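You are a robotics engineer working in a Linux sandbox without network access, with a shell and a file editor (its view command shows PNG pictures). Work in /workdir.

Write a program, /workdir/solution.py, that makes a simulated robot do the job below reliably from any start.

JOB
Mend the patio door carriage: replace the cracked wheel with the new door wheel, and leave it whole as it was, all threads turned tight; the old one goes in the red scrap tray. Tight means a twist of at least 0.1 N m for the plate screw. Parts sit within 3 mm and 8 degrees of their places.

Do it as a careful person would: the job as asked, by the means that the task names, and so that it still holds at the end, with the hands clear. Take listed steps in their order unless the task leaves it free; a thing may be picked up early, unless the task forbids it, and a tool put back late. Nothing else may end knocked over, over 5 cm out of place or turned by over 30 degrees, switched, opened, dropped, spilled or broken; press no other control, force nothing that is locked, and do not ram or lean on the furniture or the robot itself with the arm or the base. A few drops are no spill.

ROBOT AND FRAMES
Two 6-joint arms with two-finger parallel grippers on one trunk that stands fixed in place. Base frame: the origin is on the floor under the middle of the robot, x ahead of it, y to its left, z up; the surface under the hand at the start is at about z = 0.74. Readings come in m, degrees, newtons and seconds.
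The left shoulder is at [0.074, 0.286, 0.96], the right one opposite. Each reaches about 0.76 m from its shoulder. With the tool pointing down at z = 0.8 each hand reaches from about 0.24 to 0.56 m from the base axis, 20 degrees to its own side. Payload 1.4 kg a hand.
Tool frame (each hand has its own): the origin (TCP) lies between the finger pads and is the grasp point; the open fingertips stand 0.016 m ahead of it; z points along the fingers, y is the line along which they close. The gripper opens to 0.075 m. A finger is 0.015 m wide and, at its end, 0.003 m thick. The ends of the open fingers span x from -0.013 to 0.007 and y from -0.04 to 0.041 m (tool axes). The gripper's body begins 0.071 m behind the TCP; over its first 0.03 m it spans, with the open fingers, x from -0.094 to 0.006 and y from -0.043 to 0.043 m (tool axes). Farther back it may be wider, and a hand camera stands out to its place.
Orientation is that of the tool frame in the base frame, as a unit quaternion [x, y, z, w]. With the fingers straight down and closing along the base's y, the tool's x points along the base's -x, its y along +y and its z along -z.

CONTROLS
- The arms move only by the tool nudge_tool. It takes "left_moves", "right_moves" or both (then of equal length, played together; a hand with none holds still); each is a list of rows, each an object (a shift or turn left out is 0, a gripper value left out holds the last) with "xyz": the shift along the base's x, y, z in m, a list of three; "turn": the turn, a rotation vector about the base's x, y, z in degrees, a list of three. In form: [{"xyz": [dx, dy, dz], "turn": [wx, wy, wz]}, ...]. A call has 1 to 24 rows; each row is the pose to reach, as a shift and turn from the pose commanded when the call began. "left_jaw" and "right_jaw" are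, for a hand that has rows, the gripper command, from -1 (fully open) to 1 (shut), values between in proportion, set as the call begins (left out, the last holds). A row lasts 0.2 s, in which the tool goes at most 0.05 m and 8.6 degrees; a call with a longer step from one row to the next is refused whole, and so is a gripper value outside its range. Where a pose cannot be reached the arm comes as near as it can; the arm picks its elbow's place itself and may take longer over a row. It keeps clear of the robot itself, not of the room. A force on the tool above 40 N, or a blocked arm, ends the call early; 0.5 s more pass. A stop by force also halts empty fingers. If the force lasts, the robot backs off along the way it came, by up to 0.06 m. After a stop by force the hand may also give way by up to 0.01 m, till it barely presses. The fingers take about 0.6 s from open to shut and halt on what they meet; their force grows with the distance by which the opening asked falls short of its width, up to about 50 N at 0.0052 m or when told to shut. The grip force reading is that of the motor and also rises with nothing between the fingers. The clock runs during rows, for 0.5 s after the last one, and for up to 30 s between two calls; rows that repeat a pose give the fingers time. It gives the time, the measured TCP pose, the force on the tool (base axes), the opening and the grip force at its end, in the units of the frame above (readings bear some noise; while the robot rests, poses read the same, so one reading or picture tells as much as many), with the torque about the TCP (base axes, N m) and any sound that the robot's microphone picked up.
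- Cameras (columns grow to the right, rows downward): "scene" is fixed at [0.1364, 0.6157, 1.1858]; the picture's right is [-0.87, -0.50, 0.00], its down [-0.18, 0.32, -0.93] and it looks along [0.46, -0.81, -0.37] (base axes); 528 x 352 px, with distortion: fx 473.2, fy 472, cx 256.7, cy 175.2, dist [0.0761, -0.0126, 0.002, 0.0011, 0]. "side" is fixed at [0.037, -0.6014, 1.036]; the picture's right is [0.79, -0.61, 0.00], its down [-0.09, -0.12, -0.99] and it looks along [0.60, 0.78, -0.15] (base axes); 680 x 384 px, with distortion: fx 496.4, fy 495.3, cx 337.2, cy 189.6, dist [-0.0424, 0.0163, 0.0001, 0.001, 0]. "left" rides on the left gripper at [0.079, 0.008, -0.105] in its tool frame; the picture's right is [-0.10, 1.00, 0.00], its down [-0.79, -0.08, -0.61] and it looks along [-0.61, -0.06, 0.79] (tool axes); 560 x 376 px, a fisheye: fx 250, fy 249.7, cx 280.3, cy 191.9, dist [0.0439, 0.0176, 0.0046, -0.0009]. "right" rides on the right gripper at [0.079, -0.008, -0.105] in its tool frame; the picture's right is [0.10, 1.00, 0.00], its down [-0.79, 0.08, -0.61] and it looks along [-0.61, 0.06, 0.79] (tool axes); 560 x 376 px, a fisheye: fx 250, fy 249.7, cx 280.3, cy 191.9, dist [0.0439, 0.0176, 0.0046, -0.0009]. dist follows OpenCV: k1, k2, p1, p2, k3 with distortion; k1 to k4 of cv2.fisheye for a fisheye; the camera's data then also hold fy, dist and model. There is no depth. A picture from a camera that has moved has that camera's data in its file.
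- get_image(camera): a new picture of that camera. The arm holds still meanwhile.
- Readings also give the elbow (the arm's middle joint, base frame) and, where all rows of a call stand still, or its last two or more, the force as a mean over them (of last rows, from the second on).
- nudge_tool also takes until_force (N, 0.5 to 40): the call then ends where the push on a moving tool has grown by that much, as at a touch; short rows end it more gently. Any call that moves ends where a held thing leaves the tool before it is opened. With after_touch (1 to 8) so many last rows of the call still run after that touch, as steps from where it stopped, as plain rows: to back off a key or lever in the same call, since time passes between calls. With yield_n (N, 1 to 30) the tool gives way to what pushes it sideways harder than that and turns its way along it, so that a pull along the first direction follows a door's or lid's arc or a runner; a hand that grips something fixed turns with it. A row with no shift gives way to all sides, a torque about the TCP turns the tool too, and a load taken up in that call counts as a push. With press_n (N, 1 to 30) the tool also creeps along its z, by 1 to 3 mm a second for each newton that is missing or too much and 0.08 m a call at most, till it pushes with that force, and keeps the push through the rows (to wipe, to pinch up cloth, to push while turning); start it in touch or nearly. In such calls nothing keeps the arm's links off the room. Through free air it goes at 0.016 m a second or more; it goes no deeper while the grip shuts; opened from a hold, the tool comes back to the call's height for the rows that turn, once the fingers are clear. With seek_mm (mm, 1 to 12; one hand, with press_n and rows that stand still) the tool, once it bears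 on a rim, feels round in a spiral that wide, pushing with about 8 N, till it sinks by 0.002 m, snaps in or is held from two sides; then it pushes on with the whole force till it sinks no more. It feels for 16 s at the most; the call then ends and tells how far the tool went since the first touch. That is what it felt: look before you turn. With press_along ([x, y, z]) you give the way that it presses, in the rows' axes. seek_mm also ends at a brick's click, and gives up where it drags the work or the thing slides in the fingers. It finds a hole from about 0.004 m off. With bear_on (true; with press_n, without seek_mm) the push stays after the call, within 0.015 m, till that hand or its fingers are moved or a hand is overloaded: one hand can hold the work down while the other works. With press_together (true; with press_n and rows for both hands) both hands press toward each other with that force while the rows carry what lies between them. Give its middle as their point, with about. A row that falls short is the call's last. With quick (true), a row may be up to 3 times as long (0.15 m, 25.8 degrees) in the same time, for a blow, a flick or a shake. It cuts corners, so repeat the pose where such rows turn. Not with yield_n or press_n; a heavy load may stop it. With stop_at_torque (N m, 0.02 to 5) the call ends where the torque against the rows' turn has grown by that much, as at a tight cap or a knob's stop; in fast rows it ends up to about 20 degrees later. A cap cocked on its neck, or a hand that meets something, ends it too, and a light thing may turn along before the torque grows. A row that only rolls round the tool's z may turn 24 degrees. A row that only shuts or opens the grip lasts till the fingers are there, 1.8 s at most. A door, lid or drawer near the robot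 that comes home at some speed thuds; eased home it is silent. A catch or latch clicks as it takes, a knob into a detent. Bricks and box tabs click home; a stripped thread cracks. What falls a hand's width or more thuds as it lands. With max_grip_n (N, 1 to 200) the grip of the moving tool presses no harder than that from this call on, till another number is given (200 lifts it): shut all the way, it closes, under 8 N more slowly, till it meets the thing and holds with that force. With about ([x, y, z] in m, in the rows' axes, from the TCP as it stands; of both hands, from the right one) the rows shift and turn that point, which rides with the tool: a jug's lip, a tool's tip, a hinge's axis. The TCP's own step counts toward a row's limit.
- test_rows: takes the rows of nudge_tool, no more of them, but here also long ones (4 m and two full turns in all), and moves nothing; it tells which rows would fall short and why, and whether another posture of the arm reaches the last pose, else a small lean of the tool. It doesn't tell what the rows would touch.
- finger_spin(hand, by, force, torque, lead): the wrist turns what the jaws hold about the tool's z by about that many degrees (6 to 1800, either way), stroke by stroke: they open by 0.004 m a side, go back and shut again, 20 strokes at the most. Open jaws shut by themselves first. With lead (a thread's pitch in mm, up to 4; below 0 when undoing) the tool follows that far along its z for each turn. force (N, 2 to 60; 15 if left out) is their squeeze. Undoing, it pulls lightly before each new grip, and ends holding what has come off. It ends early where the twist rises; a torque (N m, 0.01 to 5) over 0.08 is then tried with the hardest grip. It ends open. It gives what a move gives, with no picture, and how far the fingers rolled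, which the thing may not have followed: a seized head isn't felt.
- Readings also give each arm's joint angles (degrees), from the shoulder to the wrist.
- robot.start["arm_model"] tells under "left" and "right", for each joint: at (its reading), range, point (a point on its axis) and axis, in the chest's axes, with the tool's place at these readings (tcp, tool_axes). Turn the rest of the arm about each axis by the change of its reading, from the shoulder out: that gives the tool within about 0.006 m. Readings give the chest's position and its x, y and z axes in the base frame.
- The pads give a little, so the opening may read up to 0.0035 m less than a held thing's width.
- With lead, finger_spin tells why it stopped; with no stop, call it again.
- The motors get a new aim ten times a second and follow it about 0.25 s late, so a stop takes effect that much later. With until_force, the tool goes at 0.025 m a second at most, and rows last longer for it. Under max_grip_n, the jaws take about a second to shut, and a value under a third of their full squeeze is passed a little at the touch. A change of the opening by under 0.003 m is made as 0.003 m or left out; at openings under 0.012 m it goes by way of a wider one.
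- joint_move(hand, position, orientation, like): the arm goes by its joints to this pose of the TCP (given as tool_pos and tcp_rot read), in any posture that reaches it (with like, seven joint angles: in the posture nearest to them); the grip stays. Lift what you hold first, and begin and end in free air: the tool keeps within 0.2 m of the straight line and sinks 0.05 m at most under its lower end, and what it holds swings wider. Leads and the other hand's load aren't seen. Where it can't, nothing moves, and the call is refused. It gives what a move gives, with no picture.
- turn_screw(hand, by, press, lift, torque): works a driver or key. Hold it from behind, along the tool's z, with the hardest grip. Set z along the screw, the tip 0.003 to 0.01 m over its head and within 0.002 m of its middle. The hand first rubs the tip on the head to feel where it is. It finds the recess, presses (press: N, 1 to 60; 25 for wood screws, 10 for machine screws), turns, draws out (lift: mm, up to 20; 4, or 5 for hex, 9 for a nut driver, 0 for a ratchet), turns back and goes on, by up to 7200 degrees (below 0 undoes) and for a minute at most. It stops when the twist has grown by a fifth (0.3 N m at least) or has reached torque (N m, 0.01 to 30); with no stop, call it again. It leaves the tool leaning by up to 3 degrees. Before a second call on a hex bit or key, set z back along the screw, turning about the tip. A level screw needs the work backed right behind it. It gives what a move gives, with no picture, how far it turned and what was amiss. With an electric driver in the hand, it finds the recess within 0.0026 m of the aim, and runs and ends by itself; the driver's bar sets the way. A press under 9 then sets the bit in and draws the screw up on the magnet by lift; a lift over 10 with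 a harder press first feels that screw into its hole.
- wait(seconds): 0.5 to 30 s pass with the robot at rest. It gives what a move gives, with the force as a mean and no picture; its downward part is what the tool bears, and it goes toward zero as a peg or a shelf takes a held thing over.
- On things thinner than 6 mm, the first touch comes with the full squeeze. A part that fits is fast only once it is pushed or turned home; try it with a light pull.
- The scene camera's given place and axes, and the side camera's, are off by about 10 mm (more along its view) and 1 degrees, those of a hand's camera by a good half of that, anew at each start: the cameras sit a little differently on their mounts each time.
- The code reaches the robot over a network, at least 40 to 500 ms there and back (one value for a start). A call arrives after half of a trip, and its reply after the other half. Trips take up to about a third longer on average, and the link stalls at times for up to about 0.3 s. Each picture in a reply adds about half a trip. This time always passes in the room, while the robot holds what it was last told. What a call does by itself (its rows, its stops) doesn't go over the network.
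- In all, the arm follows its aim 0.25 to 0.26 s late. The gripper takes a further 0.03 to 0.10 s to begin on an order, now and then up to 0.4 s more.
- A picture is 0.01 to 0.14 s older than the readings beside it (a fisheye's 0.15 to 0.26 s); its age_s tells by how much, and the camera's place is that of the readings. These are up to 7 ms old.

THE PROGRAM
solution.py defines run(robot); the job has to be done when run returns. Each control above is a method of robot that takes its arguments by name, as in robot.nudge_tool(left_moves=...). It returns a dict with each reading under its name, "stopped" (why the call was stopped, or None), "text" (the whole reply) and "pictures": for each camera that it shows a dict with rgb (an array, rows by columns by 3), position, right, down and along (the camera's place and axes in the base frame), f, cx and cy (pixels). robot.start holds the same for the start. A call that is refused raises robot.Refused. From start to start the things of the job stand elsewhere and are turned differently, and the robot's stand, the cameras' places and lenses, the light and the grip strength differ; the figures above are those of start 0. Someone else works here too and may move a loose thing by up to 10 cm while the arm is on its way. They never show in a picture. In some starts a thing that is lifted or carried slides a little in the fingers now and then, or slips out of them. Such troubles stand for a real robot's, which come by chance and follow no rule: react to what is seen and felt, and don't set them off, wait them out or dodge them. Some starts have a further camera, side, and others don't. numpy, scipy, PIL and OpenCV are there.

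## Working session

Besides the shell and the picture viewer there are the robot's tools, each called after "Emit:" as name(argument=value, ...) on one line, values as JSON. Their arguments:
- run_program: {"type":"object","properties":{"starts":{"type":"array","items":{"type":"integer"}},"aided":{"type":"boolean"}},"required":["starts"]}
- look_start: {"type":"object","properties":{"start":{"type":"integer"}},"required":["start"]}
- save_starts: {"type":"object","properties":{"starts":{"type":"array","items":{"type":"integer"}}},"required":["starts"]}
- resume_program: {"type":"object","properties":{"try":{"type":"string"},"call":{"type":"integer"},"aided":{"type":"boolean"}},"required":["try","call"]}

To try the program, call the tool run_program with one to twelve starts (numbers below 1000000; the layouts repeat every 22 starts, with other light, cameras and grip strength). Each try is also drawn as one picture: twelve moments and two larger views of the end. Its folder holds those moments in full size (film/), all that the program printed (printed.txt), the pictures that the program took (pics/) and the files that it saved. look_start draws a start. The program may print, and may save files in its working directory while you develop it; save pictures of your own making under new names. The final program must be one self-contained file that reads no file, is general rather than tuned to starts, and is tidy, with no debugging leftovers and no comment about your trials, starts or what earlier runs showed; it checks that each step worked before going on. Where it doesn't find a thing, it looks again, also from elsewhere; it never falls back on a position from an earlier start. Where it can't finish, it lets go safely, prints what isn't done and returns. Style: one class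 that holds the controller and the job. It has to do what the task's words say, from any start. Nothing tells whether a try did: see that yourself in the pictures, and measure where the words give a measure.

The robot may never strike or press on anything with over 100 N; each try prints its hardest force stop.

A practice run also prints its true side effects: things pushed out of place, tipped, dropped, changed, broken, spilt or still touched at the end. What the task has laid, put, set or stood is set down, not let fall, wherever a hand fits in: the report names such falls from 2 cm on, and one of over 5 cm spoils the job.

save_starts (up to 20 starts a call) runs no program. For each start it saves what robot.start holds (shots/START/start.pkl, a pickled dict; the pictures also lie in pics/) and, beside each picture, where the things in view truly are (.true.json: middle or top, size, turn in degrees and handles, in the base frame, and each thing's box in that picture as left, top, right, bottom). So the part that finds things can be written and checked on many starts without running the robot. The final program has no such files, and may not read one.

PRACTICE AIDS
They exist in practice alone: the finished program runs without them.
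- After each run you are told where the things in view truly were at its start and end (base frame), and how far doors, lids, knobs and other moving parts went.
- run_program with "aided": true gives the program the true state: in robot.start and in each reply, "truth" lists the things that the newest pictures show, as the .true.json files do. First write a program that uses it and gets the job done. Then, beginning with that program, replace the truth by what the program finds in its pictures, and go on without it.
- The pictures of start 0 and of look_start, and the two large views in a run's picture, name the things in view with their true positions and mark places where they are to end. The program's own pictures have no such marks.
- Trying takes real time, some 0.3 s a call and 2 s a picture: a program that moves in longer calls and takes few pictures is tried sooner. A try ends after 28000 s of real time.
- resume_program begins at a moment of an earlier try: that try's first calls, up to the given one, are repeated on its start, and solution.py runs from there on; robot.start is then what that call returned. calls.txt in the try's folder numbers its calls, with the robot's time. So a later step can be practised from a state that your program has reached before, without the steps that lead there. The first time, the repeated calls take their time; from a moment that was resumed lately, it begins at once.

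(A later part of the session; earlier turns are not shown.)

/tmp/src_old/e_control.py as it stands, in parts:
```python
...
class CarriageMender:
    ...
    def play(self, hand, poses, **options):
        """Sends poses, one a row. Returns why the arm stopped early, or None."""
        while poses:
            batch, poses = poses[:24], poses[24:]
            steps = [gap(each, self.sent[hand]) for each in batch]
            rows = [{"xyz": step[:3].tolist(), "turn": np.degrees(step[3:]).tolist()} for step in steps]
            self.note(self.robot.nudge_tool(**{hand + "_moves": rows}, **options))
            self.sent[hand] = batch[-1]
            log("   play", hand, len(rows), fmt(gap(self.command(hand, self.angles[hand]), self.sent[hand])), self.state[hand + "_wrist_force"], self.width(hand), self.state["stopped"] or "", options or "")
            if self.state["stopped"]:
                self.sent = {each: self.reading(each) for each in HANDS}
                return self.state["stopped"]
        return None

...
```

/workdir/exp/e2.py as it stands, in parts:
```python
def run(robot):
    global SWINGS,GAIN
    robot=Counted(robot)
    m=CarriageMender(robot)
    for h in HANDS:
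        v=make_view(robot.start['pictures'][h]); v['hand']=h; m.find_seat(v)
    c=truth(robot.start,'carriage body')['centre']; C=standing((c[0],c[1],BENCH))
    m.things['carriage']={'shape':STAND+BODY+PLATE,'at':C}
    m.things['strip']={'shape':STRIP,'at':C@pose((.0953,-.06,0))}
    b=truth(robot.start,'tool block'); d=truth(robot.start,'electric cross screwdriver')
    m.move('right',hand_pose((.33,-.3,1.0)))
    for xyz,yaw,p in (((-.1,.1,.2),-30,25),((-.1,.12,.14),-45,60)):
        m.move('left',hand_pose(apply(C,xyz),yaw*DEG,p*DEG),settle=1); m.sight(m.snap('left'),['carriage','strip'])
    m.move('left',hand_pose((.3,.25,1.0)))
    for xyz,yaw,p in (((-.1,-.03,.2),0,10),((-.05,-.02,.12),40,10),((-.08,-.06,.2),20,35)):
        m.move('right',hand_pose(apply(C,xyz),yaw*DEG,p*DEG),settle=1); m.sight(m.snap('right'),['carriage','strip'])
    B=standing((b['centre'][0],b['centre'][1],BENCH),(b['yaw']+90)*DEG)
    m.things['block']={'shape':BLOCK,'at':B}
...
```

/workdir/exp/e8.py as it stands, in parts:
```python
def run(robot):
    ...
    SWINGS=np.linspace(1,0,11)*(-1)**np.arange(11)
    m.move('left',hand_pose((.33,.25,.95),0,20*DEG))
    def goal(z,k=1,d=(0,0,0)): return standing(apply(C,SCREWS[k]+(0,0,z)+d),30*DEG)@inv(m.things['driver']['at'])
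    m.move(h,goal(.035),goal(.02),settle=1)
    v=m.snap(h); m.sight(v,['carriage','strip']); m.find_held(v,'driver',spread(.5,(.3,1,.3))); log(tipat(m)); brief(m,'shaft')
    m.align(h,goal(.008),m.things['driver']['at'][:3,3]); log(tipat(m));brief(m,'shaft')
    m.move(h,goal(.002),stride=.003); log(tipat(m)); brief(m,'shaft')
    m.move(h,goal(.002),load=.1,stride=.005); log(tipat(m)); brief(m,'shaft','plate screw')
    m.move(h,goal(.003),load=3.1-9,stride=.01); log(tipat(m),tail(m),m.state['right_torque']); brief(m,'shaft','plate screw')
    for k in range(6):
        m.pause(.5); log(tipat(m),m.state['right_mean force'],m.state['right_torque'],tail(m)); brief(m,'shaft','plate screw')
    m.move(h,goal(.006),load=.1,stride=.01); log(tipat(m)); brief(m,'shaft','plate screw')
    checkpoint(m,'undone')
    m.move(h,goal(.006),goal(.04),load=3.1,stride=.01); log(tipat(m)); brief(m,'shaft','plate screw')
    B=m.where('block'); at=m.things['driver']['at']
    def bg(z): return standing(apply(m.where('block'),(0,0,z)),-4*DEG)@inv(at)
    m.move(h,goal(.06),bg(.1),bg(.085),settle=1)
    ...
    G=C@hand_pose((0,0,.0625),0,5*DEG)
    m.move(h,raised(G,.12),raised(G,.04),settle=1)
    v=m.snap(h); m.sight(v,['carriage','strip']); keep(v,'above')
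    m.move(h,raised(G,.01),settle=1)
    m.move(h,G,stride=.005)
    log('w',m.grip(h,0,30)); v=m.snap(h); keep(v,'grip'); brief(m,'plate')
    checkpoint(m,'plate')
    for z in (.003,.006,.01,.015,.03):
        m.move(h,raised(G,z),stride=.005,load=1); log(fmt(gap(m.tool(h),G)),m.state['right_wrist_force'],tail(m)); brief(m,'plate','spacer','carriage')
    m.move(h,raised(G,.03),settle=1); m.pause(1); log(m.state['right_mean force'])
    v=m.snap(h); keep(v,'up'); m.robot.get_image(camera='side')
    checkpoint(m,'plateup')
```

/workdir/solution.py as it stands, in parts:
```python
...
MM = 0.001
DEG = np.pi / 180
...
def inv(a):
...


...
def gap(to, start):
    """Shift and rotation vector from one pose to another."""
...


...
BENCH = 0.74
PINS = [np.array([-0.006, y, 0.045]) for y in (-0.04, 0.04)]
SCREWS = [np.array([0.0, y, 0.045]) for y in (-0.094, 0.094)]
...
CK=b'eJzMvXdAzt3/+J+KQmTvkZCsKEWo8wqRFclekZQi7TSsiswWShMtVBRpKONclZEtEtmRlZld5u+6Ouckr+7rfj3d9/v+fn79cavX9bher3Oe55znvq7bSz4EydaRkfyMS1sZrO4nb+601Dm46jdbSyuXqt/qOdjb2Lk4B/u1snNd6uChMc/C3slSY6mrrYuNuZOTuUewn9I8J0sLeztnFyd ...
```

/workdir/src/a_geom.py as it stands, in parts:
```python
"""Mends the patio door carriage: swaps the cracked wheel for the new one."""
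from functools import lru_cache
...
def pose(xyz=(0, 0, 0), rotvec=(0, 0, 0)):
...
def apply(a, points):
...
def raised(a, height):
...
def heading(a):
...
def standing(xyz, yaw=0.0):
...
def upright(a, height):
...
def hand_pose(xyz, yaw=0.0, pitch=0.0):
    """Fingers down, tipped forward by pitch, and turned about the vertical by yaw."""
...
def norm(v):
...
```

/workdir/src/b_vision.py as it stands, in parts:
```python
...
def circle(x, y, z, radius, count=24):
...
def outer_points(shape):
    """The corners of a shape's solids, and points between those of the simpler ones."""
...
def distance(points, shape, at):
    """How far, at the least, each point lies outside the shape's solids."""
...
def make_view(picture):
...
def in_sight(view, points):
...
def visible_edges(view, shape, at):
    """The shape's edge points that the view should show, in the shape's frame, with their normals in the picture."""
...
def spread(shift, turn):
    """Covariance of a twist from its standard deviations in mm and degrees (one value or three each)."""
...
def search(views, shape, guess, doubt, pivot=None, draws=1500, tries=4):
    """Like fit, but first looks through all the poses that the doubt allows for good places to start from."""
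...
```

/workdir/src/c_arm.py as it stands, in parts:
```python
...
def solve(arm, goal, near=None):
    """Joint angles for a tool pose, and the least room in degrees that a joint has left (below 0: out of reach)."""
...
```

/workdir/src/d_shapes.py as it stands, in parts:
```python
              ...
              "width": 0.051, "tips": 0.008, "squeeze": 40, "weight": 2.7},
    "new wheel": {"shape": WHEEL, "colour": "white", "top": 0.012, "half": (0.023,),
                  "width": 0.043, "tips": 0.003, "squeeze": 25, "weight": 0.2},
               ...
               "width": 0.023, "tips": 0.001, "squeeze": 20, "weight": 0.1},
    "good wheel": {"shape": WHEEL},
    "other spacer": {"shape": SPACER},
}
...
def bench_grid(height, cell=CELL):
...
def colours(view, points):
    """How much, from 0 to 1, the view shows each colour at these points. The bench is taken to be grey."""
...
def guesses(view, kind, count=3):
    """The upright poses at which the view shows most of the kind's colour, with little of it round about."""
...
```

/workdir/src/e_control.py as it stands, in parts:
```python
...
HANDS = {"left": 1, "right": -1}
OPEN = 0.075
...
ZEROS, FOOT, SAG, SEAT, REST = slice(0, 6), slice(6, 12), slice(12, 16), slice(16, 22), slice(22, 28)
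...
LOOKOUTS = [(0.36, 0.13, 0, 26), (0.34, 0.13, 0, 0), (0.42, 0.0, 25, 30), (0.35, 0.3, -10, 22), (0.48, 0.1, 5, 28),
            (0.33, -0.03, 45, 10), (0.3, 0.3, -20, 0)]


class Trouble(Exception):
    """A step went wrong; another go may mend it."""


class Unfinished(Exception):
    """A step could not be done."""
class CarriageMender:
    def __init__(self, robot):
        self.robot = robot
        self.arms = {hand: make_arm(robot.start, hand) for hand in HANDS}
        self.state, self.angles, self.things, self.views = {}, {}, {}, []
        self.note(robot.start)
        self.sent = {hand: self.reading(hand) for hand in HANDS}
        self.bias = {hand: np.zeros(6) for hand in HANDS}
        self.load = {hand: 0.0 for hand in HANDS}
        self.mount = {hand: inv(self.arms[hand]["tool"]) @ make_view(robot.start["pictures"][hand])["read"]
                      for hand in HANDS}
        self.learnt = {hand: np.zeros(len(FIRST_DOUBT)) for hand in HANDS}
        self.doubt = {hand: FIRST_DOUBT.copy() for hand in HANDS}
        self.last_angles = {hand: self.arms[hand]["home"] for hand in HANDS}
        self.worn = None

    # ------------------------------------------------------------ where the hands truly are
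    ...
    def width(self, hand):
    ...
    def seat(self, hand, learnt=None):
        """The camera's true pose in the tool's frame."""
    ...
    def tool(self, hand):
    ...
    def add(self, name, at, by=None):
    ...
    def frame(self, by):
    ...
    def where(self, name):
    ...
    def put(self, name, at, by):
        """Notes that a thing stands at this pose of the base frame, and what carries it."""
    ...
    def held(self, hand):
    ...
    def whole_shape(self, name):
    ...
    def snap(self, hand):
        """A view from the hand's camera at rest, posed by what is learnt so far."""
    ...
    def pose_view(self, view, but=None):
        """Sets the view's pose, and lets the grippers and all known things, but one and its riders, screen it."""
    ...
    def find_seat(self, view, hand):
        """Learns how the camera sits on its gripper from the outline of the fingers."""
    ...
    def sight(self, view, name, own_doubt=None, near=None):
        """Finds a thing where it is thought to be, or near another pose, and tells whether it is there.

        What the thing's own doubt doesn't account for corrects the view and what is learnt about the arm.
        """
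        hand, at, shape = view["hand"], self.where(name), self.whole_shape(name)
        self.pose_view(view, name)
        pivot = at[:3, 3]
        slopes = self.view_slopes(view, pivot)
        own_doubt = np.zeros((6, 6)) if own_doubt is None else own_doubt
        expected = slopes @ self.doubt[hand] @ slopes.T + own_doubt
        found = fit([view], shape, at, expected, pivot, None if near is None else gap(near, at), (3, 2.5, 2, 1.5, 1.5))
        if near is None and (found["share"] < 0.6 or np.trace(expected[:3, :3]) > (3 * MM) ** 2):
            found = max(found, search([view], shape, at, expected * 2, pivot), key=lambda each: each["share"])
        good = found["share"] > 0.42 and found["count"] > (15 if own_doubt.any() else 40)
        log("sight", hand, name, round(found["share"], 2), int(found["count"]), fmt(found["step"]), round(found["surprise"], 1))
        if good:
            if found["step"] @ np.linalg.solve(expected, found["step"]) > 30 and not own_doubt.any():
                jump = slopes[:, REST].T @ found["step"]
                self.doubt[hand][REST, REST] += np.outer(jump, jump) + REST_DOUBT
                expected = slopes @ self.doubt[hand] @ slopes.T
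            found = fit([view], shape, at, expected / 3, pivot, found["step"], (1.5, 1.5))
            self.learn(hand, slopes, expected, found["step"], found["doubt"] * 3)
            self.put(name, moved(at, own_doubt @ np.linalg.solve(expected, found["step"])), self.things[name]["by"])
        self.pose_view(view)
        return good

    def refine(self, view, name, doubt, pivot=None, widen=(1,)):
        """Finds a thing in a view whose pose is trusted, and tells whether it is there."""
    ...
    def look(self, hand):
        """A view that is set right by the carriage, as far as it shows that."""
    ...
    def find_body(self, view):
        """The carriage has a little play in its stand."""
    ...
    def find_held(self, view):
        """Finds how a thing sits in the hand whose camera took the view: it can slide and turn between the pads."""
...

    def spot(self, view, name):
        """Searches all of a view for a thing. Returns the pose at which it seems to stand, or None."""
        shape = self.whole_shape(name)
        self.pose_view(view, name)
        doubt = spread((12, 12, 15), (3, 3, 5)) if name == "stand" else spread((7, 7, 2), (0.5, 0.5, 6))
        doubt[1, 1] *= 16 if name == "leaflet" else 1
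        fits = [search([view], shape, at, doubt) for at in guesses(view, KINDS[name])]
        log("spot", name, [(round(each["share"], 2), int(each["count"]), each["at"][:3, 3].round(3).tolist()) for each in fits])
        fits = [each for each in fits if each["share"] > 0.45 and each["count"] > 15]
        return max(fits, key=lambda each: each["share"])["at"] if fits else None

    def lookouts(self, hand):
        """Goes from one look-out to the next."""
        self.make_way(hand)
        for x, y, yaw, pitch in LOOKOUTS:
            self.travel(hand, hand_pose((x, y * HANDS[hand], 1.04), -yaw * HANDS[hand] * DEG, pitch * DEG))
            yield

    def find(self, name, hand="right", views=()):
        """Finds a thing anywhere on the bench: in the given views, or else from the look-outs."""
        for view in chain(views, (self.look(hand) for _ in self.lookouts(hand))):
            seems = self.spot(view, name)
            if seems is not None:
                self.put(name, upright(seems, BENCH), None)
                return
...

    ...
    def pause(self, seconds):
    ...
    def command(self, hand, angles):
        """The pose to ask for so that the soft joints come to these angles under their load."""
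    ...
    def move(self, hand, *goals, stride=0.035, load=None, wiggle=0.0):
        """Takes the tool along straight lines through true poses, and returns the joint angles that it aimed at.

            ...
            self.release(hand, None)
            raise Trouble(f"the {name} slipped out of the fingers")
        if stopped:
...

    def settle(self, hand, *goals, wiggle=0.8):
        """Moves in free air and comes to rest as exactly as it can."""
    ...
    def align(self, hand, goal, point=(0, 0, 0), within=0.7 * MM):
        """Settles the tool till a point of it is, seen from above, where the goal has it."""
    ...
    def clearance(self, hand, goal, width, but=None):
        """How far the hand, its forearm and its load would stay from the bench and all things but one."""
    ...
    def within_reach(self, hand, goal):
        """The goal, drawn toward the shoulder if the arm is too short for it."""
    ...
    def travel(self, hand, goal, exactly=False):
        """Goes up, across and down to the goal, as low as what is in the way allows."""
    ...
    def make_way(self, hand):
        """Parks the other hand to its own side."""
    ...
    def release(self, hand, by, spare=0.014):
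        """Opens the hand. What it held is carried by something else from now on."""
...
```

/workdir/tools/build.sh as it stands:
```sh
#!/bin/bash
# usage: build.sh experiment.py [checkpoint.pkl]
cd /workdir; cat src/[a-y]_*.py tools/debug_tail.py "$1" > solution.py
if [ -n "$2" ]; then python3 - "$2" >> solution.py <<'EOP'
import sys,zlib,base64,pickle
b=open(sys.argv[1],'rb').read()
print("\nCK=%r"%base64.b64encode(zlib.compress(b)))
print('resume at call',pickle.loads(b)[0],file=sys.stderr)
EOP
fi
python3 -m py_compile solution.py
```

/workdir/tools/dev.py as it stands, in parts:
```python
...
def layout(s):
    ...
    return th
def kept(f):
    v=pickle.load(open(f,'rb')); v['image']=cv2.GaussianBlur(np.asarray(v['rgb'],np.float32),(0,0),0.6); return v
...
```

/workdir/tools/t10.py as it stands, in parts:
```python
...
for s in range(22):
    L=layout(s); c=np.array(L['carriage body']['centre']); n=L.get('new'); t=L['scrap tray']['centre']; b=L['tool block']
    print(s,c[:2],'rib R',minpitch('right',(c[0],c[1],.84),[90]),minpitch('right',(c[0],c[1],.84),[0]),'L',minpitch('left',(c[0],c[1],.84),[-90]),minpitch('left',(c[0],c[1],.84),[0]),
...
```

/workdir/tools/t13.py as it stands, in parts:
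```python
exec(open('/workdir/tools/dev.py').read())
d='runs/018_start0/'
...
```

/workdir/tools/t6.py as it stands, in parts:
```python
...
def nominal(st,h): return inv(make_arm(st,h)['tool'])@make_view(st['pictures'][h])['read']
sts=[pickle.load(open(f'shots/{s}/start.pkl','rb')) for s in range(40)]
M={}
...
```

```bash
cd /workdir; python3 - <<'EOF'
p='/workdir/src/e_control.py'; s=open(p).read()
s=s.replace('jump = slopes[:, REST].T @ found["step"]','jump = np.linalg.solve(slopes[:, REST], found["step"])')
s=s.replace('''class Trouble(Exception):
    """A step went wrong; another go may mend it."""
''','''# Ways to hold a flat thing, as hand and pitch, the best first.
FINE_WAYS = [("right", pitch * DEG) for pitch in (10, 16, 22)]
ALL_WAYS = [(hand, pitch * DEG) for pitch in (14, 24, 32, 38, 44, 50) for hand in ("right", "left")]
ON_BENCH = spread((5, 5, 0.01), (0.01, 0.01, 4))
DRIVER_GRIP = (-0.006, 0, 0.164)
UNDO, TIGHTEN = 1, -1


def pinch(name, pitch):
    """The tool's pose, in a flat thing's frame, with the fingertips low on both its sides."""
    return hand_pose((-0.005 * np.cos(2 * pitch), 0, KINDS[name]["tips"]), 0, pitch) @ pose((-0.0055, 0, -0.016))


def bar_pinch(way, back):
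    """The tool's pose, in the driver's frame, with one finger on the bar's end and the other on the handle."""
    slant = pose(rotvec=(0, 0, way * 18 * DEG))
    return hand_pose((-way * 0.0033, 0.008, 0.1025), -90 * DEG, 100 * DEG) @ slant @ pose((0, 0, -back))


class Trouble(Exception):
    """A step went wrong; another go may mend it. lost names a thing that has to be found anew."""

    def __init__(self, what, lost=None):
        super().__init__(what)
        self.lost = lost
''').replace('''(0.3, 0.3, -20, 0)]


# Ways''','''(0.3, 0.3, -20, 0)]
# Ways''')
s=s.replace('slipped out of the fingers")','slipped out of the fingers", name)')
s=s.replace('self.state, self.angles, self.things, self.views = {}, {}, {}, []','self.state, self.angles, self.things = {}, {}, {}')
s=s.replace('''        self.worn = None
''','''        self.bare = np.zeros(bench_grid(0, 0.01).shape[:2], bool)
''')
open(p,'w').write(s)
import numpy as np
for r in (18,):
    roll=np.radians(r); n=np.array([np.cos(roll),0,np.sin(roll)]); mm=np.array([-np.sin(roll),0,np.cos(roll)])
    a=np.array([-.030,0,.0985]); b=np.array([.021,0,.141]); print(n*(n@(a+b)/2)+mm*(mm@a-.004), n@(b-a))
EOF
cat > src/f_job.py <<'EOF'

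    # ------------------------------------------------------------ getting to know the bench

    def calibrate(self, hand, poses):
        """Learns how the arm differs from its readings by looking at the carriage from several sides."""
        for _ in self.lookouts(hand):
            view = self.snap(hand)
            seems = self.spot(view, "stand")
            if seems is not None and hand == "right":
                self.put("stand", upright(seems, BENCH), None)
            if seems is not None and self.sight(view, "stand", near=seems):
                break
        else:
            raise Unfinished("the carriage is nowhere to be seen")
        views = [view]
        for xyz, yaw, pitch in poses:
            goal = self.where("stand") @ hand_pose(xyz, yaw * DEG, pitch * DEG)
            self.travel(hand, self.within_reach(hand, goal))
            views.append(self.look(hand))
        return views

    def survey(self):
        """Finds the carriage and the other things, and sets both arms right."""
        for hand in HANDS:
            view = make_view(self.robot.start["pictures"][hand])
            for _ in self.lookouts(hand) if not self.find_seat(view, hand) else ():
                if self.find_seat(self.snap(hand), hand):
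                    break
        far = standing((2, 0, 0))
        self.add("stand", far)
        self.add("body", np.eye(4), "stand")
        self.add("plate", pose((0, 0, PLATE_SEAT)), "body")
        for pin, wheel, spacer in zip(PINS, ("good wheel", "cracked wheel"), ("other spacer", "spacer")):
            self.add(wheel, pose((*pin, WHEEL_SEAT)), "body")
            self.add(spacer, pose((*pin, SPACER_SEAT)), "body")
        views = self.calibrate("right", [((-0.17, -0.03, 0.29), 0, 0), ((-0.05, 0.04, 0.27), 30, 25)])
        for name in ("block", "tray", "new wheel", "leaflet"):
            self.add(name, far)
        self.add("driver", pose((0, 0, BLOCK_FLOOR)), "block")
        for name in ("block", "tray", "new wheel"):
            self.find(name, views=views)
        seems = next((at for at in (self.spot(view, "leaflet") for view in views) if at is not None), None)
        if seems is not None:
            self.put("leaflet", upright(seems, BENCH), None)
        grid = bench_grid(0, 0.01)
        for view in views:
            self.pose_view(view)
            self.bare |= in_sight(view, grid) & (colours(view, grid)["grey"] > 0.5)
        for xyz, yaw, pitch in (((-0.05, -0.02, 0.12), 40, 10), ((-0.06, -0.02, 0.13), -10, 35)):
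            self.travel("right", self.where("stand") @ hand_pose(xyz, yaw * DEG, pitch * DEG))
            view = self.look("right")
        self.tell_wheels(view)
        self.calibrate("left", [((-0.1, 0.12, 0.16), -45, 55)])

    def tell_wheels(self, view):
        """The cracked wheel has yellowed. Notes which of the two pins it is on."""
        rim = circle(0, 0, 0.013, 0.0215, 60)["edges"][:, :3]
        rim = rim[rim[:, 0] < -0.012]
        good, cracked = (colours(view, apply(self.where(name), rim))["yellow"].mean()
                         for name in ("good wheel", "cracked wheel"))
        log("yellow", good, cracked)
        if good > cracked:
            for a, b in (("good wheel", "cracked wheel"), ("other spacer", "spacer")):
                self.things[a]["at"], self.things[b]["at"] = self.things[b]["at"], self.things[a]["at"]
        self.pin = self.things["cracked wheel"]["at"][:2, 3]

    def free_spots(self, name, near):
        """Bare places on the bench with room for a thing and the fingers round it, the nearest first."""
        grid, out = bench_grid(0, 0.01), []
        points = outer_points(KINDS[name]["shape"])
        places = grid[8:36:2, 10:-10:2].reshape(-1, 3)
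        for xyz in places[np.argsort(norm(places[:, :2] - near[:2]))]:
            at = standing(xyz, heading(self.where("stand")))
            covered = apply(at, points)
            cells = np.round((covered[:, :2] - grid[0, 0, :2]) / 0.01).astype(int).clip(0, np.array(self.bare.shape) - 1)
            if (self.bare[tuple(cells.T)].mean() > 0.9 and all(norm(xyz - each[:3, 3]) > 0.03 for each in out)
                    and all(distance(covered, thing["shape"], self.where(each)).min() > 0.035
                            for each, thing in self.things.items() if each != name)):
                out.append(at)
            if len(out) == 12:
                break
        return out

    # ------------------------------------------------------------ carrying flat things

    def reach_for(self, hand, name, at, grip, margin=MM):
        """The thing's pose at a place, turned, if it is round, so that the hand has room to grip it; or None."""
        away = at[:3, 3] - self.arms[hand]["points"][0]
        easiest = heading(self.where("stand")) if at[2, 3] > BENCH + 0.01 else np.arctan2(away[1], away[0])
        turns = np.array(sorted(range(-70, 71, 10), key=abs)) * DEG
        for yaw in [heading(at)] if name == "plate" else easiest + turns:
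            goal = standing(at[:3, 3], yaw) @ grip
            if self.clearance(hand, raised(goal, 0.006), KINDS[name]["width"] + 0.016, name) > margin:
                room = self.room(hand, goal, raised(goal, 0.05))
                if room > 2:
                    return standing(at[:3, 3], yaw)
                if room < -25:
                    break
        return None

    def plan(self, name, ways, targets):
        """The best of the ways to hold a thing with which it can be both taken and brought to one of the targets."""
        for margin in (5 * MM, MM):
            for hand, pitch in ways:
                places = (self.reach_for(hand, name, at, pinch(name, pitch), margin) for at in [self.where(name)] + targets)
                if next(places) is not None and any(place is not None for place in places):
                    return hand, pitch
        return None

    def best_place(self, hand, name, targets, grip):
        """The first of the targets at which the hand has ample room, or else just enough."""
        places = (self.reach_for(hand, name, at, grip, margin) for margin in (5 * MM, MM) for at in targets)
        return next((place for place in places if place is not None), None)

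    def take(self, name, hand, pitch):
        kind, grip, seated = KINDS[name], pinch(name, pitch), self.things[name]["by"] == "body"
        self.make_way(hand)
        self.grip(hand, kind["width"] + 0.016)
        for height in (0.05, 0.024, None):
            place = self.best_place(hand, name, [self.where(name)], grip)
            if place is None:
                raise Trouble(f"there is no room to grip the {name}")
            if height:
                self.travel(hand, raised(place @ grip, height), exactly=True)
                view = self.look(hand)
                if seated:
                    self.find_body(view)
                elif not self.sight(view, name, ON_BENCH):
                    raise Trouble(f"the {name} is not where it was", name)
        goal = place @ grip
        self.align(hand, raised(goal, 0.022), (0, 0, 0.016), 1.2 * MM)
        self.move(hand, goal, stride=0.006)
        log_truth(self, "at the " + name, fmt(gap(self.tool(hand), goal)))
        if abs(self.grip(hand, 0, kind["squeeze"]) - kind["width"]) > 3.5 * MM:
            self.grip(hand, kind["width"] + 0.016)
            raise Trouble(f"the fingers missed the {name}", None if seated else name)
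        self.put(name, place, hand)
        self.things[name]["at"][1, 3] = 0
        self.things[name]["way"] = hand, pitch
        rise = BENCH + PIN_TOP + 0.015 - place[2, 3] if seated else 0.025
        self.move(hand, goal, raised(goal, rise), stride=0.007, load=kind["weight"])
        log_truth(self, "lifted " + name, fmt(gap(self.tool(hand), raised(goal, rise))))
        if not self.find_held(self.look(hand)):
            print(f"The {name} is felt in the hand, but hard to see.")

    def carry(self, name, ways, targets):
        """Takes a thing up. Returns the hand, and a target that it can bring the thing to.

        Where no one grip will do for both ends, the thing is laid down in front of the robot and taken anew.
        """
        middle = np.array([0.39, 0.02])
        for _ in range(2):
            if self.things[name]["by"] not in HANDS:
                way = self.plan(name, ways, targets) or self.plan(name, ALL_WAYS, self.free_spots(name, middle))
                log("plan", name, way)
                if way is None:
                    raise Unfinished(f"the {name} is out of reach")
                self.take(name, *way)
            hand, pitch = self.things[name]["way"]
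            place = self.best_place(hand, name, targets if (hand, pitch) in ways else [], pinch(name, pitch))
            if place is not None:
                return hand, place
            self.lay_aside(name, middle)
        raise Unfinished(f"the {name} can't be brought to its place")

    def lay(self, hand, place, on=None):
        """Sets down what the hand holds, on the bench or in the tray, and sees that it lies there."""
        name = self.held(hand)
        self.travel(hand, raised(place, 0.04) @ inv(self.things[name]["at"]), exactly=True)
        view = self.look(hand)
        self.find_held(view)
        if on:
            inside = inv(self.where(on)) @ place
            if not self.sight(view, on, ON_BENCH):
                raise Trouble(f"the {on} is not where it was", on)
            place = self.where(on) @ inside
        goal = place @ inv(self.things[name]["at"])
        self.align(hand, raised(goal, 0.035), within=2.5 * MM)
        self.move(hand, raised(goal, 0.002), stride=0.008)
        self.move(hand, raised(goal, -0.001), load=0.0)
        log_truth(self, "laid " + name, fmt(gap(self.tool(hand), goal)))
        self.release(hand, on)
        self.put(name, upright(self.where(name), place[2, 3]), on)
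        self.move(hand, raised(goal, 0.05), stride=0.012)
        if not self.sight(self.look(hand), name, ON_BENCH):
            raise Trouble(f"the {name} doesn't lie where it was put", name)

    def lay_aside(self, name, near):
        """Lays a thing on a free spot of the bench."""
        spots = self.free_spots(name, near)
        if self.things[name]["by"] not in HANDS:
            way = self.plan(name, FINE_WAYS, spots)
            if way is None:
                raise Unfinished(f"there is no place to lay the {name}")
            self.take(name, *way)
        hand, pitch = self.things[name]["way"]
        place = self.best_place(hand, name, spots, pinch(name, pitch))
        if place is None:
            raise Unfinished(f"there is no place to lay the {name}")
        self.lay(hand, place)

    def take_off(self, name, offset):
        """Takes a part off the carriage and lays it near this place in the carriage's frame."""
        if self.things[name]["by"] is not None:
            self.lay_aside(name, apply(self.where("stand"), offset))

    def scrap(self, name):
        places = [self.where("tray") @ pose((0, y, TRAY_FLOOR)) for y in (0, -0.015, 0.015)]
        self.lay(*self.carry(name, ALL_WAYS, places), on="tray")

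    def slip_on(self, name, seat):
        """Slips a part over the pins, down to its seat in the carriage's frame."""
        hand, place = self.carry(name, FINE_WAYS, [self.where("body") @ pose(seat)])
        turn = heading(place) - heading(self.where("body"))

        def goal(height):
            return self.where("body") @ standing((*seat[:2], height), turn) @ inv(self.things[name]["at"])

        def height():
            return (inv(self.where("body")) @ self.where(name))[2, 3]

        self.travel(hand, goal(PIN_TOP + 0.022), exactly=True)
        for hover in (0.012, 0.006):
            view = self.look(hand)
            self.find_body(view)
            if not self.find_held(view):
                raise Trouble(f"the {name} can't be made out in the hand")
            self.align(hand, goal(PIN_TOP + hover), self.things[name]["at"][:3, 3])
        weight = self.load[hand]
        log_truth(self, "over the pin", round(height() / MM, 1))
        for depth in (max(seat[2], PIN_TOP - 0.008), seat[2]):
            self.move(hand, goal(depth), stride=0.004, load=weight - 1)
            for push, wiggle in ((2, 0.5), (3, 0.8), (5, 1.0)):
                log_truth(self, "pushed", round(height() / MM, 1), self.state[hand + "_wrist_force"])
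                if height() > depth + 1.5 * MM:
                    self.move(hand, goal(depth), load=weight - push, wiggle=wiggle)
            if height() > depth + 2.5 * MM:
                raise Trouble(f"the {name} doesn't go down over the pin")
        self.move(hand, goal(seat[2]), load=-1.0)
        above = raised(goal(seat[2]), 0.06)
        self.release(hand, "body", 0.012)
        self.move(hand, above, stride=0.008)
        self.things[name]["at"] = pose(seat)
        view = self.look(hand)
        self.find_body(view)
        self.refine(view, name, spread(1.0, 1.0))
        miss = gap(self.things[name]["at"], pose(seat))
        self.things[name]["at"] = pose(seat)
        log_truth(self, "seated " + name, fmt(miss))

    # ------------------------------------------------------------ the driver

    def over_screw(self, index, height, grip):
        """The tool's pose for the driver's tip at this height over a screw, turned the way the arm reaches it."""
        away = apply(self.where("body"), (*SCREWS[index], 0)) - self.arms["right"]["points"][0]
        return standing(apply(self.where("body"), (*SCREWS[index], height)), 0.8 * np.arctan2(away[1], away[0])) @ grip

    def driver_pitch(self):
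        """The least pitch of the grip at which the arm reaches both the block and the screws."""
        for pitch in np.arange(28, 51, 2) * DEG:
            grip = hand_pose(DRIVER_GRIP, 0, pitch)
            goals = [raised(self.where("driver") @ grip, height) for height in (0, BLOCK_TOP)]
            if self.room("right", *goals, *(self.over_screw(index, 0.07, grip) for index in (0, 1))) > 1:
                return pitch
        raise Unfinished("the driver is out of reach")

    def take_driver(self):
        if self.held("right") == "driver":
            return
        self.make_way("right")
        self.grip("right", OPEN)
        grip = hand_pose(DRIVER_GRIP, 0, self.driver_pitch())
        for back in ((-0.11, 0, 0.03), (-0.055, 0, 0.02)):
            self.travel("right", self.where("driver") @ pose(back) @ grip, exactly=True)
            view = self.look("right")
            if not self.sight(view, "block", ON_BENCH):
                raise Trouble("the block is not where it was", "block")
            if not self.refine(view, "driver", spread((1, 1, 0.3), (0.7, 0.7, 3)), widen=(1, 3)):
                raise Trouble("the driver can't be made out")
        goal = self.where("driver") @ grip
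        self.settle("right", goal, wiggle=0.6)
        if abs(self.grip("right", 0) - KINDS["driver"]["width"]) > 3 * MM:
            self.grip("right", OPEN)
            self.move("right", goal @ pose((0, 0, -0.06)))
            raise Trouble("the fingers missed the driver", "block")
        self.put("driver", self.where("driver"), "right")
        here = self.tool("right")
        self.move("right", here, self.within_reach("right", raised(here, BLOCK_TOP + 0.006)), stride=0.012,
                  load=KINDS["driver"]["weight"])
        log_truth(self, "lifted driver")

    def stow_driver(self):
        def goal(height):
            return self.where("block") @ pose((0, 0, height)) @ inv(self.things["driver"]["at"])

        for back in (0.07, 0.02):
            self.travel("right", self.within_reach("right", self.where("block") @ pose((-back, 0, BLOCK_TOP + 0.018))
                                                   @ inv(self.things["driver"]["at"])), exactly=True)
            view = self.look("right")
            self.find_held(view)
            if not self.sight(view, "block", ON_BENCH) and back > 0.05:
                raise Trouble("the block is not where it was", "block")
        self.align("right", goal(BLOCK_TOP + 0.006), self.things["driver"]["at"][:3, 3], 1.2 * MM)
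        self.move("right", goal(BLOCK_TOP - 0.012), stride=0.006)
        log_truth(self, "into the block", fmt(gap(self.tool("right"), goal(BLOCK_TOP - 0.012))))
        if self.where("driver")[2, 3] > BENCH + BLOCK_TOP - 0.005:
            raise Trouble("the driver doesn't go into its hole")
        self.move("right", goal(BLOCK_FLOOR + 0.002), stride=0.012)
        self.move("right", goal(BLOCK_FLOOR), load=0.0)
        here = self.tool("right")
        self.release("right", "block", OPEN)
        self.things["driver"]["at"] = standing((0, 0, BLOCK_FLOOR), heading(self.things["driver"]["at"]))
        self.move("right", here @ pose((0, 0, -0.035)), self.where("block") @ pose((-0.09, 0, 0.04)) @ inv(self.where("block")) @ here)
        log_truth(self, "stowed")

    def bar_shows(self, view):
        """Which way the bar is set, by the coloured end that stands far out; 0 if neither does."""
        ends = [apply(self.where("driver"), [(side * x, 0.004, 0.1025) for x in (0.0235, 0.025, 0.0265)]) for side in (-1, 1)]
        red, green = (colours(view, end)[colour].mean() for end, colour in zip(ends, ("red", "green")))
        log("bar", red, green)
        return 0 if abs(red - green) < 0.3 else UNDO if green > red else TIGHTEN

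    def set_bar(self, way):
        """The left hand squeezes the driver's bar over: red end in to undo, green end in to tighten."""
        shown = standing((0.43, -0.03, 1.03), 20 * DEG) @ pose(rotvec=(25 * DEG, 0, 0)) @ pose((0, 0, -DRIVER_GRIP[2]))
        self.travel("right", shown @ inv(self.things["driver"]["at"]), exactly=True)
        self.find_held(self.snap("right"))
        self.grip("left", OPEN)
        self.move("left", self.where("driver") @ bar_pinch(way, 0.13))
        try:
            for force in (6, 15, 30, None):
                self.settle("left", self.where("driver") @ bar_pinch(way, 0.05))
                view = self.snap("left")
                if not self.sight(view, "driver"):
                    raise Trouble("the left hand can't make out the driver")
                if self.bar_shows(view) == way:
                    return
                if force:
                    self.align("left", self.where("driver") @ bar_pinch(way, 0.045), within=1.5 * MM)
                    self.move("left", self.where("driver") @ bar_pinch(way, 0), stride=0.01)
                    log_truth(self, "at the bar")
                    self.grip("left", 0, force)
                    log_truth(self, "pinched", self.width("left"))
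                    self.grip("left", OPEN)
                    self.move("left", self.where("driver") @ bar_pinch(way, 0.04), stride=0.015)
            raise Trouble("the bar doesn't go over")
        finally:
            self.move("left", self.where("driver") @ bar_pinch(way, 0.13))
            self.make_way("right")

    def turn_screw(self, index, way):
        """Sets the bit in a screw and presses, which makes the driver run."""
        def goal(height, back=0.0):
            return self.over_screw(index, height, pose((-back, 0, 0)) @ inv(self.things["driver"]["at"]))

        def tip():
            return (inv(self.where("body")) @ self.where("driver"))[2, 3]

        head, weight = HEAD_TOP + (THREAD if way == TIGHTEN else 0), KINDS["driver"]["weight"]
        for back, height in ((0.06, 0.025), (0.0, 0.012)):
            self.travel("right", goal(head + height, back), exactly=True)
            view = self.look("right")
            self.find_body(view)
            if not self.find_held(view):
                raise Trouble("the driver can't be made out in the hand")
        self.align("right", goal(head + 0.004), self.things["driver"]["at"][:3, 3])
        log_truth(self, "over the screw")
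        self.move("right", goal(head - RECESS), stride=0.003, load=weight - 2.5)
        log_truth(self, "set in")
        start = tip()
        self.move("right", goal(head - RECESS + way * THREAD / 3), load=weight - 9)
        for _ in range(8):
            log_truth(self, "running", self.state["right_torque"], self.state["right_wrist_force"])
            self.pause(0.5)
        end = tip()
        self.move("right", goal(end + 0.001), load=weight - 2)
        self.move("right", goal(end + 0.001), goal(end + 0.025), stride=0.008, load=weight)
        log_truth(self, "off the screw", round((end - start) / MM, 1))
        if way * (end - start) < 1.5 * MM:
            raise Trouble("the screw didn't turn")

    # ------------------------------------------------------------ the job

    def back_off(self):
        """Lifts both hands off the work."""
        for hand in HANDS:
            name, here = self.held(hand), self.tool(hand)
            self.load[hand] = KINDS[name]["weight"] if name else 0.0
            if (self.where(name) if name else here)[2, 3] < BENCH + 0.09:
                self.move(hand, here, self.within_reach(hand, raised(here, 0.04)), stride=0.01)

    def attempt(self, step, *arguments):
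        trouble = None
        for _ in range(5):
            try:
                if trouble:
                    self.back_off()
                    if trouble.lost:
                        self.find(trouble.lost, "left" if self.held("left") else "right")
                return step(*arguments)
            except Trouble as error:
                print(f"Trying again: {error}.")
                trouble = Trouble(str(error), error.lost)
        raise Unfinished(str(trouble))

    def steps(self):
        def drive(way):
            return [("take the driver", self.take_driver), ("set the driver's bar", self.set_bar, way),
                    ("turn the first screw", self.turn_screw, 0, way), ("turn the second screw", self.turn_screw, 1, way),
                    ("put the driver back", self.stow_driver)]

        return [*drive(UNDO),
                ("take the plate off", self.take_off, "plate", (-0.12, -0.02, 0)),
                ("take the spacer off", self.take_off, "spacer", (-0.1, 0.13, 0)),
                ("scrap the cracked wheel", self.scrap, "cracked wheel"),
                ("fit the new wheel", self.slip_on, "new wheel", (*self.pin, WHEEL_SEAT)),
                ("fit the spacer", self.slip_on, "spacer", (*self.pin, SPACER_SEAT)),
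                ("fit the plate", self.slip_on, "plate", (0, 0, PLATE_SEAT)),
                *drive(TIGHTEN)]
EOF
cat > tools/debug_tail.py <<'EOF'


import pickle, base64, zlib, traceback, time
np.set_printoptions(precision=4,suppress=True,linewidth=200)
def fmt(g): return np.round(np.r_[g[:3]/MM,g[3:]/DEG],1).tolist()
_log=open('log.txt','w')
def log(*a): print(*a,file=_log,flush=True)
_print=print
def print(*a,**k):
    _print(*a,**k)
    if 'file' not in k: log('PRINT',*a)
class Counted:
    def __init__(s,robot,n=0): s.r=robot; s.n=n; s.start=robot.start; s.Refused=robot.Refused; s.last=robot.start; s.truth=robot.start.get('truth',[])
    def __getattr__(s,k):
        f=getattr(s.r,k)
        def g(**a):
            out=f(**a); s.n+=1; s.last=out; s.truth=out.get('truth',[])
            return out
        return g
def _state(m): 
    d={k:v for k,v in m.__dict__.items() if k not in('robot',)}
    d['state']={k:v for k,v in d['state'].items() if k!='pictures'}
    d['things']={n:{k:v for k,v in t.items() if k in('at','by','way')} for n,t in d['things'].items()}
    return d
def checkpoint(m,name):
    pickle.dump((m.robot.n,_state(m)),open(f'ck_{name}.pkl','wb')); log('=== checkpoint',name,'call',m.robot.n,'clock',m.state['clock'],'cpu',round(time.process_time()))
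def restore(robot):
    n,d=pickle.loads(zlib.decompress(base64.b64decode(CK)))
    m=CarriageMender.__new__(CarriageMender); m.__dict__.update(d); m.robot=Counted(robot,n)
    m.things={n:dict(KINDS[n],**t) for n,t in m.things.items()}
    return m
def log_view(m,view):
    log('snap',view['hand'],'v_%d'%m.robot.n)
    pickle.dump(({k:v for k,v in view.items() if k not in('edge maps','image','screens')},_state(m)),open(f'v_{m.robot.n}.pkl','wb'))
def tail(m):
    t=m.state['text'].split('chest axes')[-1].split(']]')[-1].strip().replace('\n',' ')
    return t[:200]
def log_play(m,hand,rows,options):
    log('      play',m.robot.n,hand,len(rows),fmt(gap(m.command(hand,m.angles[hand]),m.sent[hand])),m.state[hand+'_wrist_force'],m.width(hand),m.state['stopped'] or '',options or '',tail(m))
def log_truth(m,what,*a):
    est=''
    for h in HANDS:
        n=m.held(h)
        if n: est+=f' {n}@{np.round(apply(inv(m.where("body")),m.where(n)[:3,3])/MM,1).tolist()}'
    log('>>',what,*a,est,tail(m))
    T=m.robot.truth
    b=[t for t in T if t['name']=='carriage body']
    if b: m.body_truth=np.array(b[0]['centre'][:2]+[BENCH])
    o=getattr(m,'body_truth',np.zeros(3))
    skip=('leaflet','red scrap tray','electric cross screwdriver')
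    if T: log('      T',' | '.join(f"{t['name'][-7:] if t['name'][:3]!='way' else 'bar'} {np.round((np.array(t.get('pivot',t.get('centre')))-o)/MM).astype(int).tolist()} {t.get('tilt',t.get('now'))}" for t in T if t['name'] not in skip and 'centre' in t))
def develop(robot,first=None,last=99):
    if 'CK' in globals(): m=restore(robot); first=m.next_step if first is None else first
    else:
        m=CarriageMender(Counted(robot)); first=0
    try:
        if 'CK' not in globals():
            m.attempt(m.survey); m.next_step=0; checkpoint(m,'00')
            for n in ('stand','block','tray','new wheel','leaflet'): log(n,m.where(n)[:3,3],round(heading(m.where(n))/DEG))
        for i,(what,*step) in list(enumerate(m.steps()))[first:last]:
            log('#####',i,what); m.attempt(*step); m.next_step=i+1; checkpoint(m,'%02d'%(i+1))
    except Exception:
        print(traceback.format_exc()[-700:])
    return m
EOF
cat > exp/full.py <<'EOF'
def run(robot):
    develop(robot,None,LAST)
LAST=5
EOF
python3 - <<'EOF'
p='/workdir/tools/dev.py'; s=open(p).read()
s=s[:s.index('def kept(f)')]+'''def mender(d):
    m=CarriageMender.__new__(CarriageMender); m.__dict__.update(d); m.things={n:dict(KINDS[n],**t) for n,t in m.things.items()}; return m
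def kept(f):
    v,d=pickle.load(open(f,'rb')); v['image']=cv2.GaussianBlur(np.asarray(v['rgb'],np.float32),(0,0),0.6); m=mender(d); m.pose_view(v); return v,m
def ck(f): return mender(pickle.load(open(f,'rb'))[1])
def log(*a): print(*a)
def log_view(*a): pass
'''
open(p,'w').write(s)
EOF
cat > /tmp/a.py <<'EOF'
exec(open('/workdir/tools/dev.py').read())
class R: pass
for s in (0,4,9,12,17,21):
    r=R(); r.start=pickle.load(open(f'shots/{s}/start.pkl','rb'))
    m=CarriageMender(r); h='right'
    r.get_image=lambda camera: r.start
    t=time.time()
    m.find_seat(make_view(r.start['pictures'][h]),h)
    far = standing((2, 0, 0))
    m.add("stand", far); m.add("body", np.eye(4), "stand"); m.add("plate", pose((0, 0, PLATE_SEAT)), "body")
    for pin, wheel, spacer in zip(PINS, ("good wheel", "cracked wheel"), ("other spacer", "spacer")):
        m.add(wheel, pose((*pin, WHEEL_SEAT)), "body"); m.add(spacer, pose((*pin, SPACER_SEAT)), "body")
    v=m.snap(h); seems=m.spot(v,'stand')
    if seems is None: continue
    m.put('stand',upright(seems,BENCH),None); m.sight(v,'stand',near=seems)
    for name in ("block", "tray", "new wheel", "leaflet"): m.add(name, far)
    m.add("driver", pose((0, 0, BLOCK_FLOOR)), "block")
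    for name in ("block", "tray", "new wheel", "leaflet"): m.spot(v,name)
    th=layout(s); print(s,round(time.time()-t,1),[th[k]['centre'][:2] for k in ('carriage body','tool block','scrap tray','new')]); print()
EOF
python3 /tmp/a.py
```

```text
[0.00054625 0.         0.10421923] 0.061637104591988096
seat right 0.93 [ 0.46  4.86  5.25  0.12  0.23 -0.13]
spot stand [(0.79, 510, [0.492, -0.086, 0.747]), (0.46, 301, [0.494, -0.145, 0.746]), (0.24, 134, [0.495, -0.219, 0.752])]
sight right stand 0.79 510 [-0.01  0.    6.83  1.28 -0.79 -0.  ] 0.4
spot block [(0.25, 35, [0.529, -0.136, 0.74]), (0.22, 35, [0.551, -0.158, 0.738]), (0.16, 30, [0.525, -0.177, 0.74])]
spot tray [(0.64, 74, [0.533, 0.147, 0.739]), (0.41, 47, [0.509, 0.113, 0.743]), (0.37, 43, [0.58, 0.217, 0.74])]
spot new wheel [(0.93, 48, [0.601, -0.011, 0.74]), (0.12, 7, [0.202, -0.16, 0.74]), (0.01, 0, [0.319, -0.079, 0.74])]
spot leaflet [(0.1, 6, [0.199, -0.131, 0.739]), (0.1, 6, [0.266, -0.091, 0.74]), (0.33, 29, [0.387, -0.028, 0.74])]
0 4.4 [[0.49, -0.1], [0.601, -0.344], [0.536, 0.13], [0.6, -0.029]]

seat right 0.94 [ 5.31 -5.59  1.76  0.02  0.11  0.17]
spot stand [(0.75, 454, [0.538, -0.206, 0.738]), (0.42, 291, [0.538, -0.262, 0.74]), (0.21, 146, [0.568, -0.332, 0.726])]
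sight right stand 0.75 454 [ 0.21  0.01 -1.95 -0.99  0.66  0.02] 0.3
spot block [(0.59, 28, [0.581, -0.275, 0.741]), (0.69, 29, [0.534, -0.411, 0.74]), (0.14, 8, [0.559, -0.349, 0.739])]
spot tray []
spot new wheel [(0.17, 10, [0.198, 0.213, 0.74]), (0.11, 8, [0.197, -0.571, 0.74]), (0.12, 9, [0.198, 0.027, 0.74])]
spot leaflet [(0.13, 9, [0.226, -0.319, 0.741]), (0.13, 6, [0.315, -0.26, 0.74]), (0.13, 6, [0.252, -0.278, 0.74])]
4 4.0 [[0.54, -0.2], [0.557, -0.419], [0.659, 0.032], [0.69, -0.207]]

seat right 0.9 [ 4.26 -1.76 -8.08  0.12 -0.18  0.03]
spot stand [(0.66, 513, [0.469, -0.117, 0.722]), (0.35, 251, [0.461, -0.158, 0.738]), (0.37, 278, [0.467, -0.091, 0.733])]
sight right stand 0.66 511 [  0.14   0.05 -17.86  -0.09   5.56   0.02] 4.6
spot block [(0.64, 117, [0.457, -0.392, 0.742]), (0.2, 23, [0.491, -0.424, 0.741]), (0.27, 66, [0.506, -0.172, 0.74])]
spot tray [(0.7, 107, [0.378, 0.099, 0.736]), (0.24, 36, [0.322, 0.018, 0.738]), (0.19, 35, [0.288, 0.164, 0.741])]
spot new wheel [(0.71, 52, [0.369, -0.085, 0.74]), (0.35, 14, [0.817, -0.4, 0.738]), (0.0, 0, [0.832, -0.044, 0.74])]
spot leaflet [(0.99, 37, [0.656, -0.218, 0.74]), (0.5, 25, [0.788, -0.27, 0.739]), (0.72, 36, [0.684, -0.153, 0.74])]
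9 4.5 [[0.49, -0.1], [0.492, -0.375], [0.381, 0.106], [0.386, -0.076]]

seat right 0.91 [ 5.28  1.47 -7.62 -0.17  0.33  0.21]
spot stand [(0.75, 482, [0.475, -0.106, 0.734]), (0.74, 477, [0.474, -0.109, 0.736]), (0.62, 416, [0.477, -0.093, 0.731])]
sight right stand 0.74 480 [ 0.73  0.98 -6.51 -1.24  0.49  0.1 ] 0.3
spot block [(0.4, 68, [0.531, -0.394, 0.743]), (0.87, 136, [0.552, -0.381, 0.737]), (0.22, 10, [0.595, -0.312, 0.741])]
spot tray [(0.82, 111, [0.514, 0.139, 0.735]), (0.75, 127, [0.501, 0.119, 0.744]), (0.53, 97, [0.542, 0.198, 0.735])]
spot new wheel [(0.94, 28, [0.611, -0.022, 0.741]), (0.82, 13, [0.778, 0.163, 0.741])]
spot leaflet []
12 4.0 [[0.49, -0.1], [0.561, -0.379], [0.527, 0.141], [0.63, -0.015]]

seat right 0.91 [  3.97 -10.75   3.75   0.34  -0.27  -0.12]
spot stand [(0.67, 366, [0.554, -0.194, 0.757]), (0.35, 230, [0.564, -0.252, 0.747]), (0.2, 119, [0.586, -0.325, 0.742])]
sight right stand 0.67 365 [-0.14 -0.01 17.48  1.78 -3.21 -0.02] 2.0
spot block [(0.23, 15, [0.583, -0.32, 0.741]), (0.64, 28, [0.585, -0.244, 0.74])]
spot tray [(0.69, 67, [0.509, 0.017, 0.74]), (0.52, 49, [0.532, 0.037, 0.737]), (0.14, 18, [0.455, -0.04, 0.74])]
spot new wheel [(0.77, 44, [0.472, -0.173, 0.74]), (0.07, 5, [0.209, -0.593, 0.741]), (0.12, 9, [0.217, 0.071, 0.74])]
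spot leaflet [(0.14, 6, [0.222, -0.387, 0.74]), (0.15, 14, [0.262, -0.308, 0.742]), (0.22, 11, [0.223, -0.426, 0.741])]
17 4.2 [[0.54, -0.2], [0.649, -0.413], [0.493, 0.01], [0.457, -0.181]]

seat right 0.92 [-0.82  2.8   6.6  -0.17 -0.04  0.05]
spot stand [(0.74, 534, [0.487, -0.085, 0.747]), (0.3, 192, [0.487, -0.192, 0.743]), (0.37, 257, [0.487, -0.025, 0.747])]
sight right stand 0.74 532 [-0.    0.    6.59  2.86  0.25 -0.01] 1.4
spot block [(0.42, 65, [0.538, -0.383, 0.742]), (0.23, 33, [0.556, -0.391, 0.74]), (0.37, 53, [0.525, -0.132, 0.74])]
spot tray [(0.7, 127, [0.522, 0.162, 0.735]), (0.24, 28, [0.549, 0.111, 0.741]), (0.15, 28, [0.49, 0.247, 0.741])]
spot new wheel [(0.93, 50, [0.653, -0.054, 0.741]), (0.03, 1, [0.276, -0.173, 0.74]), (0.04, 2, [0.292, -0.114, 0.74])]
spot leaflet [(0.1, 8, [0.261, -0.207, 0.742]), (0.09, 8, [0.267, -0.159, 0.74]), (0.17, 11, [0.346, -0.106, 0.74])]
21 4.4 [[0.49, -0.1], [0.531, -0.377], [0.526, 0.142], [0.656, -0.072]]
```

```bash
cd /workdir; python3 - <<'EOF'
p='/workdir/src/e_control.py'; s=open(p).read()
s=s.replace('hand_pose((-way * 0.0033, 0.008, 0.1025)','hand_pose((0, 0.008, 0.1042)')
i=s.index('    def spot('); j=s.index('    def lookouts')
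s=s[:i]+'''    def spot(self, views, name):
        """Searches all of the views for a thing. Returns the pose at which it seems to stand, or None."""
        shape, best, most = self.whole_shape(name), None, 0.0
        doubt = spread((12, 12, 15), (3, 3, 5)) if name == "stand" else spread((7, 7, 2), (0.5, 0.5, 6))
        doubt[1, 1] *= 16 if name == "leaflet" else 1
        for view in views:
            self.pose_view(view, name)
            starts = guesses(view, KINDS[name])
            starts += [at @ standing((0, 0, 0), 90 * DEG) for at in starts[:1] if name in ("tray", "block")]
            for found in (search([view], shape, at, doubt) for at in starts):
                part = found["count"] / max(1, len(visible_edges(dict(view, screens=[]), shape, found["at"])[0]))
                merit = found["share"] * np.sqrt(part) * found["count"] / (found["count"] + 15)
                log("spot", name, round(found["share"], 2), int(found["count"]), round(merit, 2), found["at"][:3, 3], round(heading(found["at"]) / DEG))
                if found["share"] > 0.5 and merit > max(most, 0.3):
                    best, most = found["at"], merit
            if most > 0.55:
                break
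        return best

'''+s[j:]
s=s.replace('''        for view in chain(views, (self.look(hand) for _ in self.lookouts(hand))):
            seems = self.spot(view, name)
''','''        for some in chain([views], ([self.look(hand)] for _ in self.lookouts(hand))):
            seems = self.spot(some, name)
''')
open(p,'w').write(s)
p='/workdir/src/f_job.py'; s=open(p).read()
s=s.replace('seems = self.spot(view, "stand")','seems = self.spot([view], "stand")')
s=s.replace('''next((at for at in (self.spot(view, "leaflet") for view in views) if at is not None), None)''','self.spot(views, "leaflet")')
open(p,'w').write(s)
EOF
sed -i 's/LAST=5/LAST=16/' exp/full.py; tools/build.sh exp/full.py
```

```text
(no output)
```

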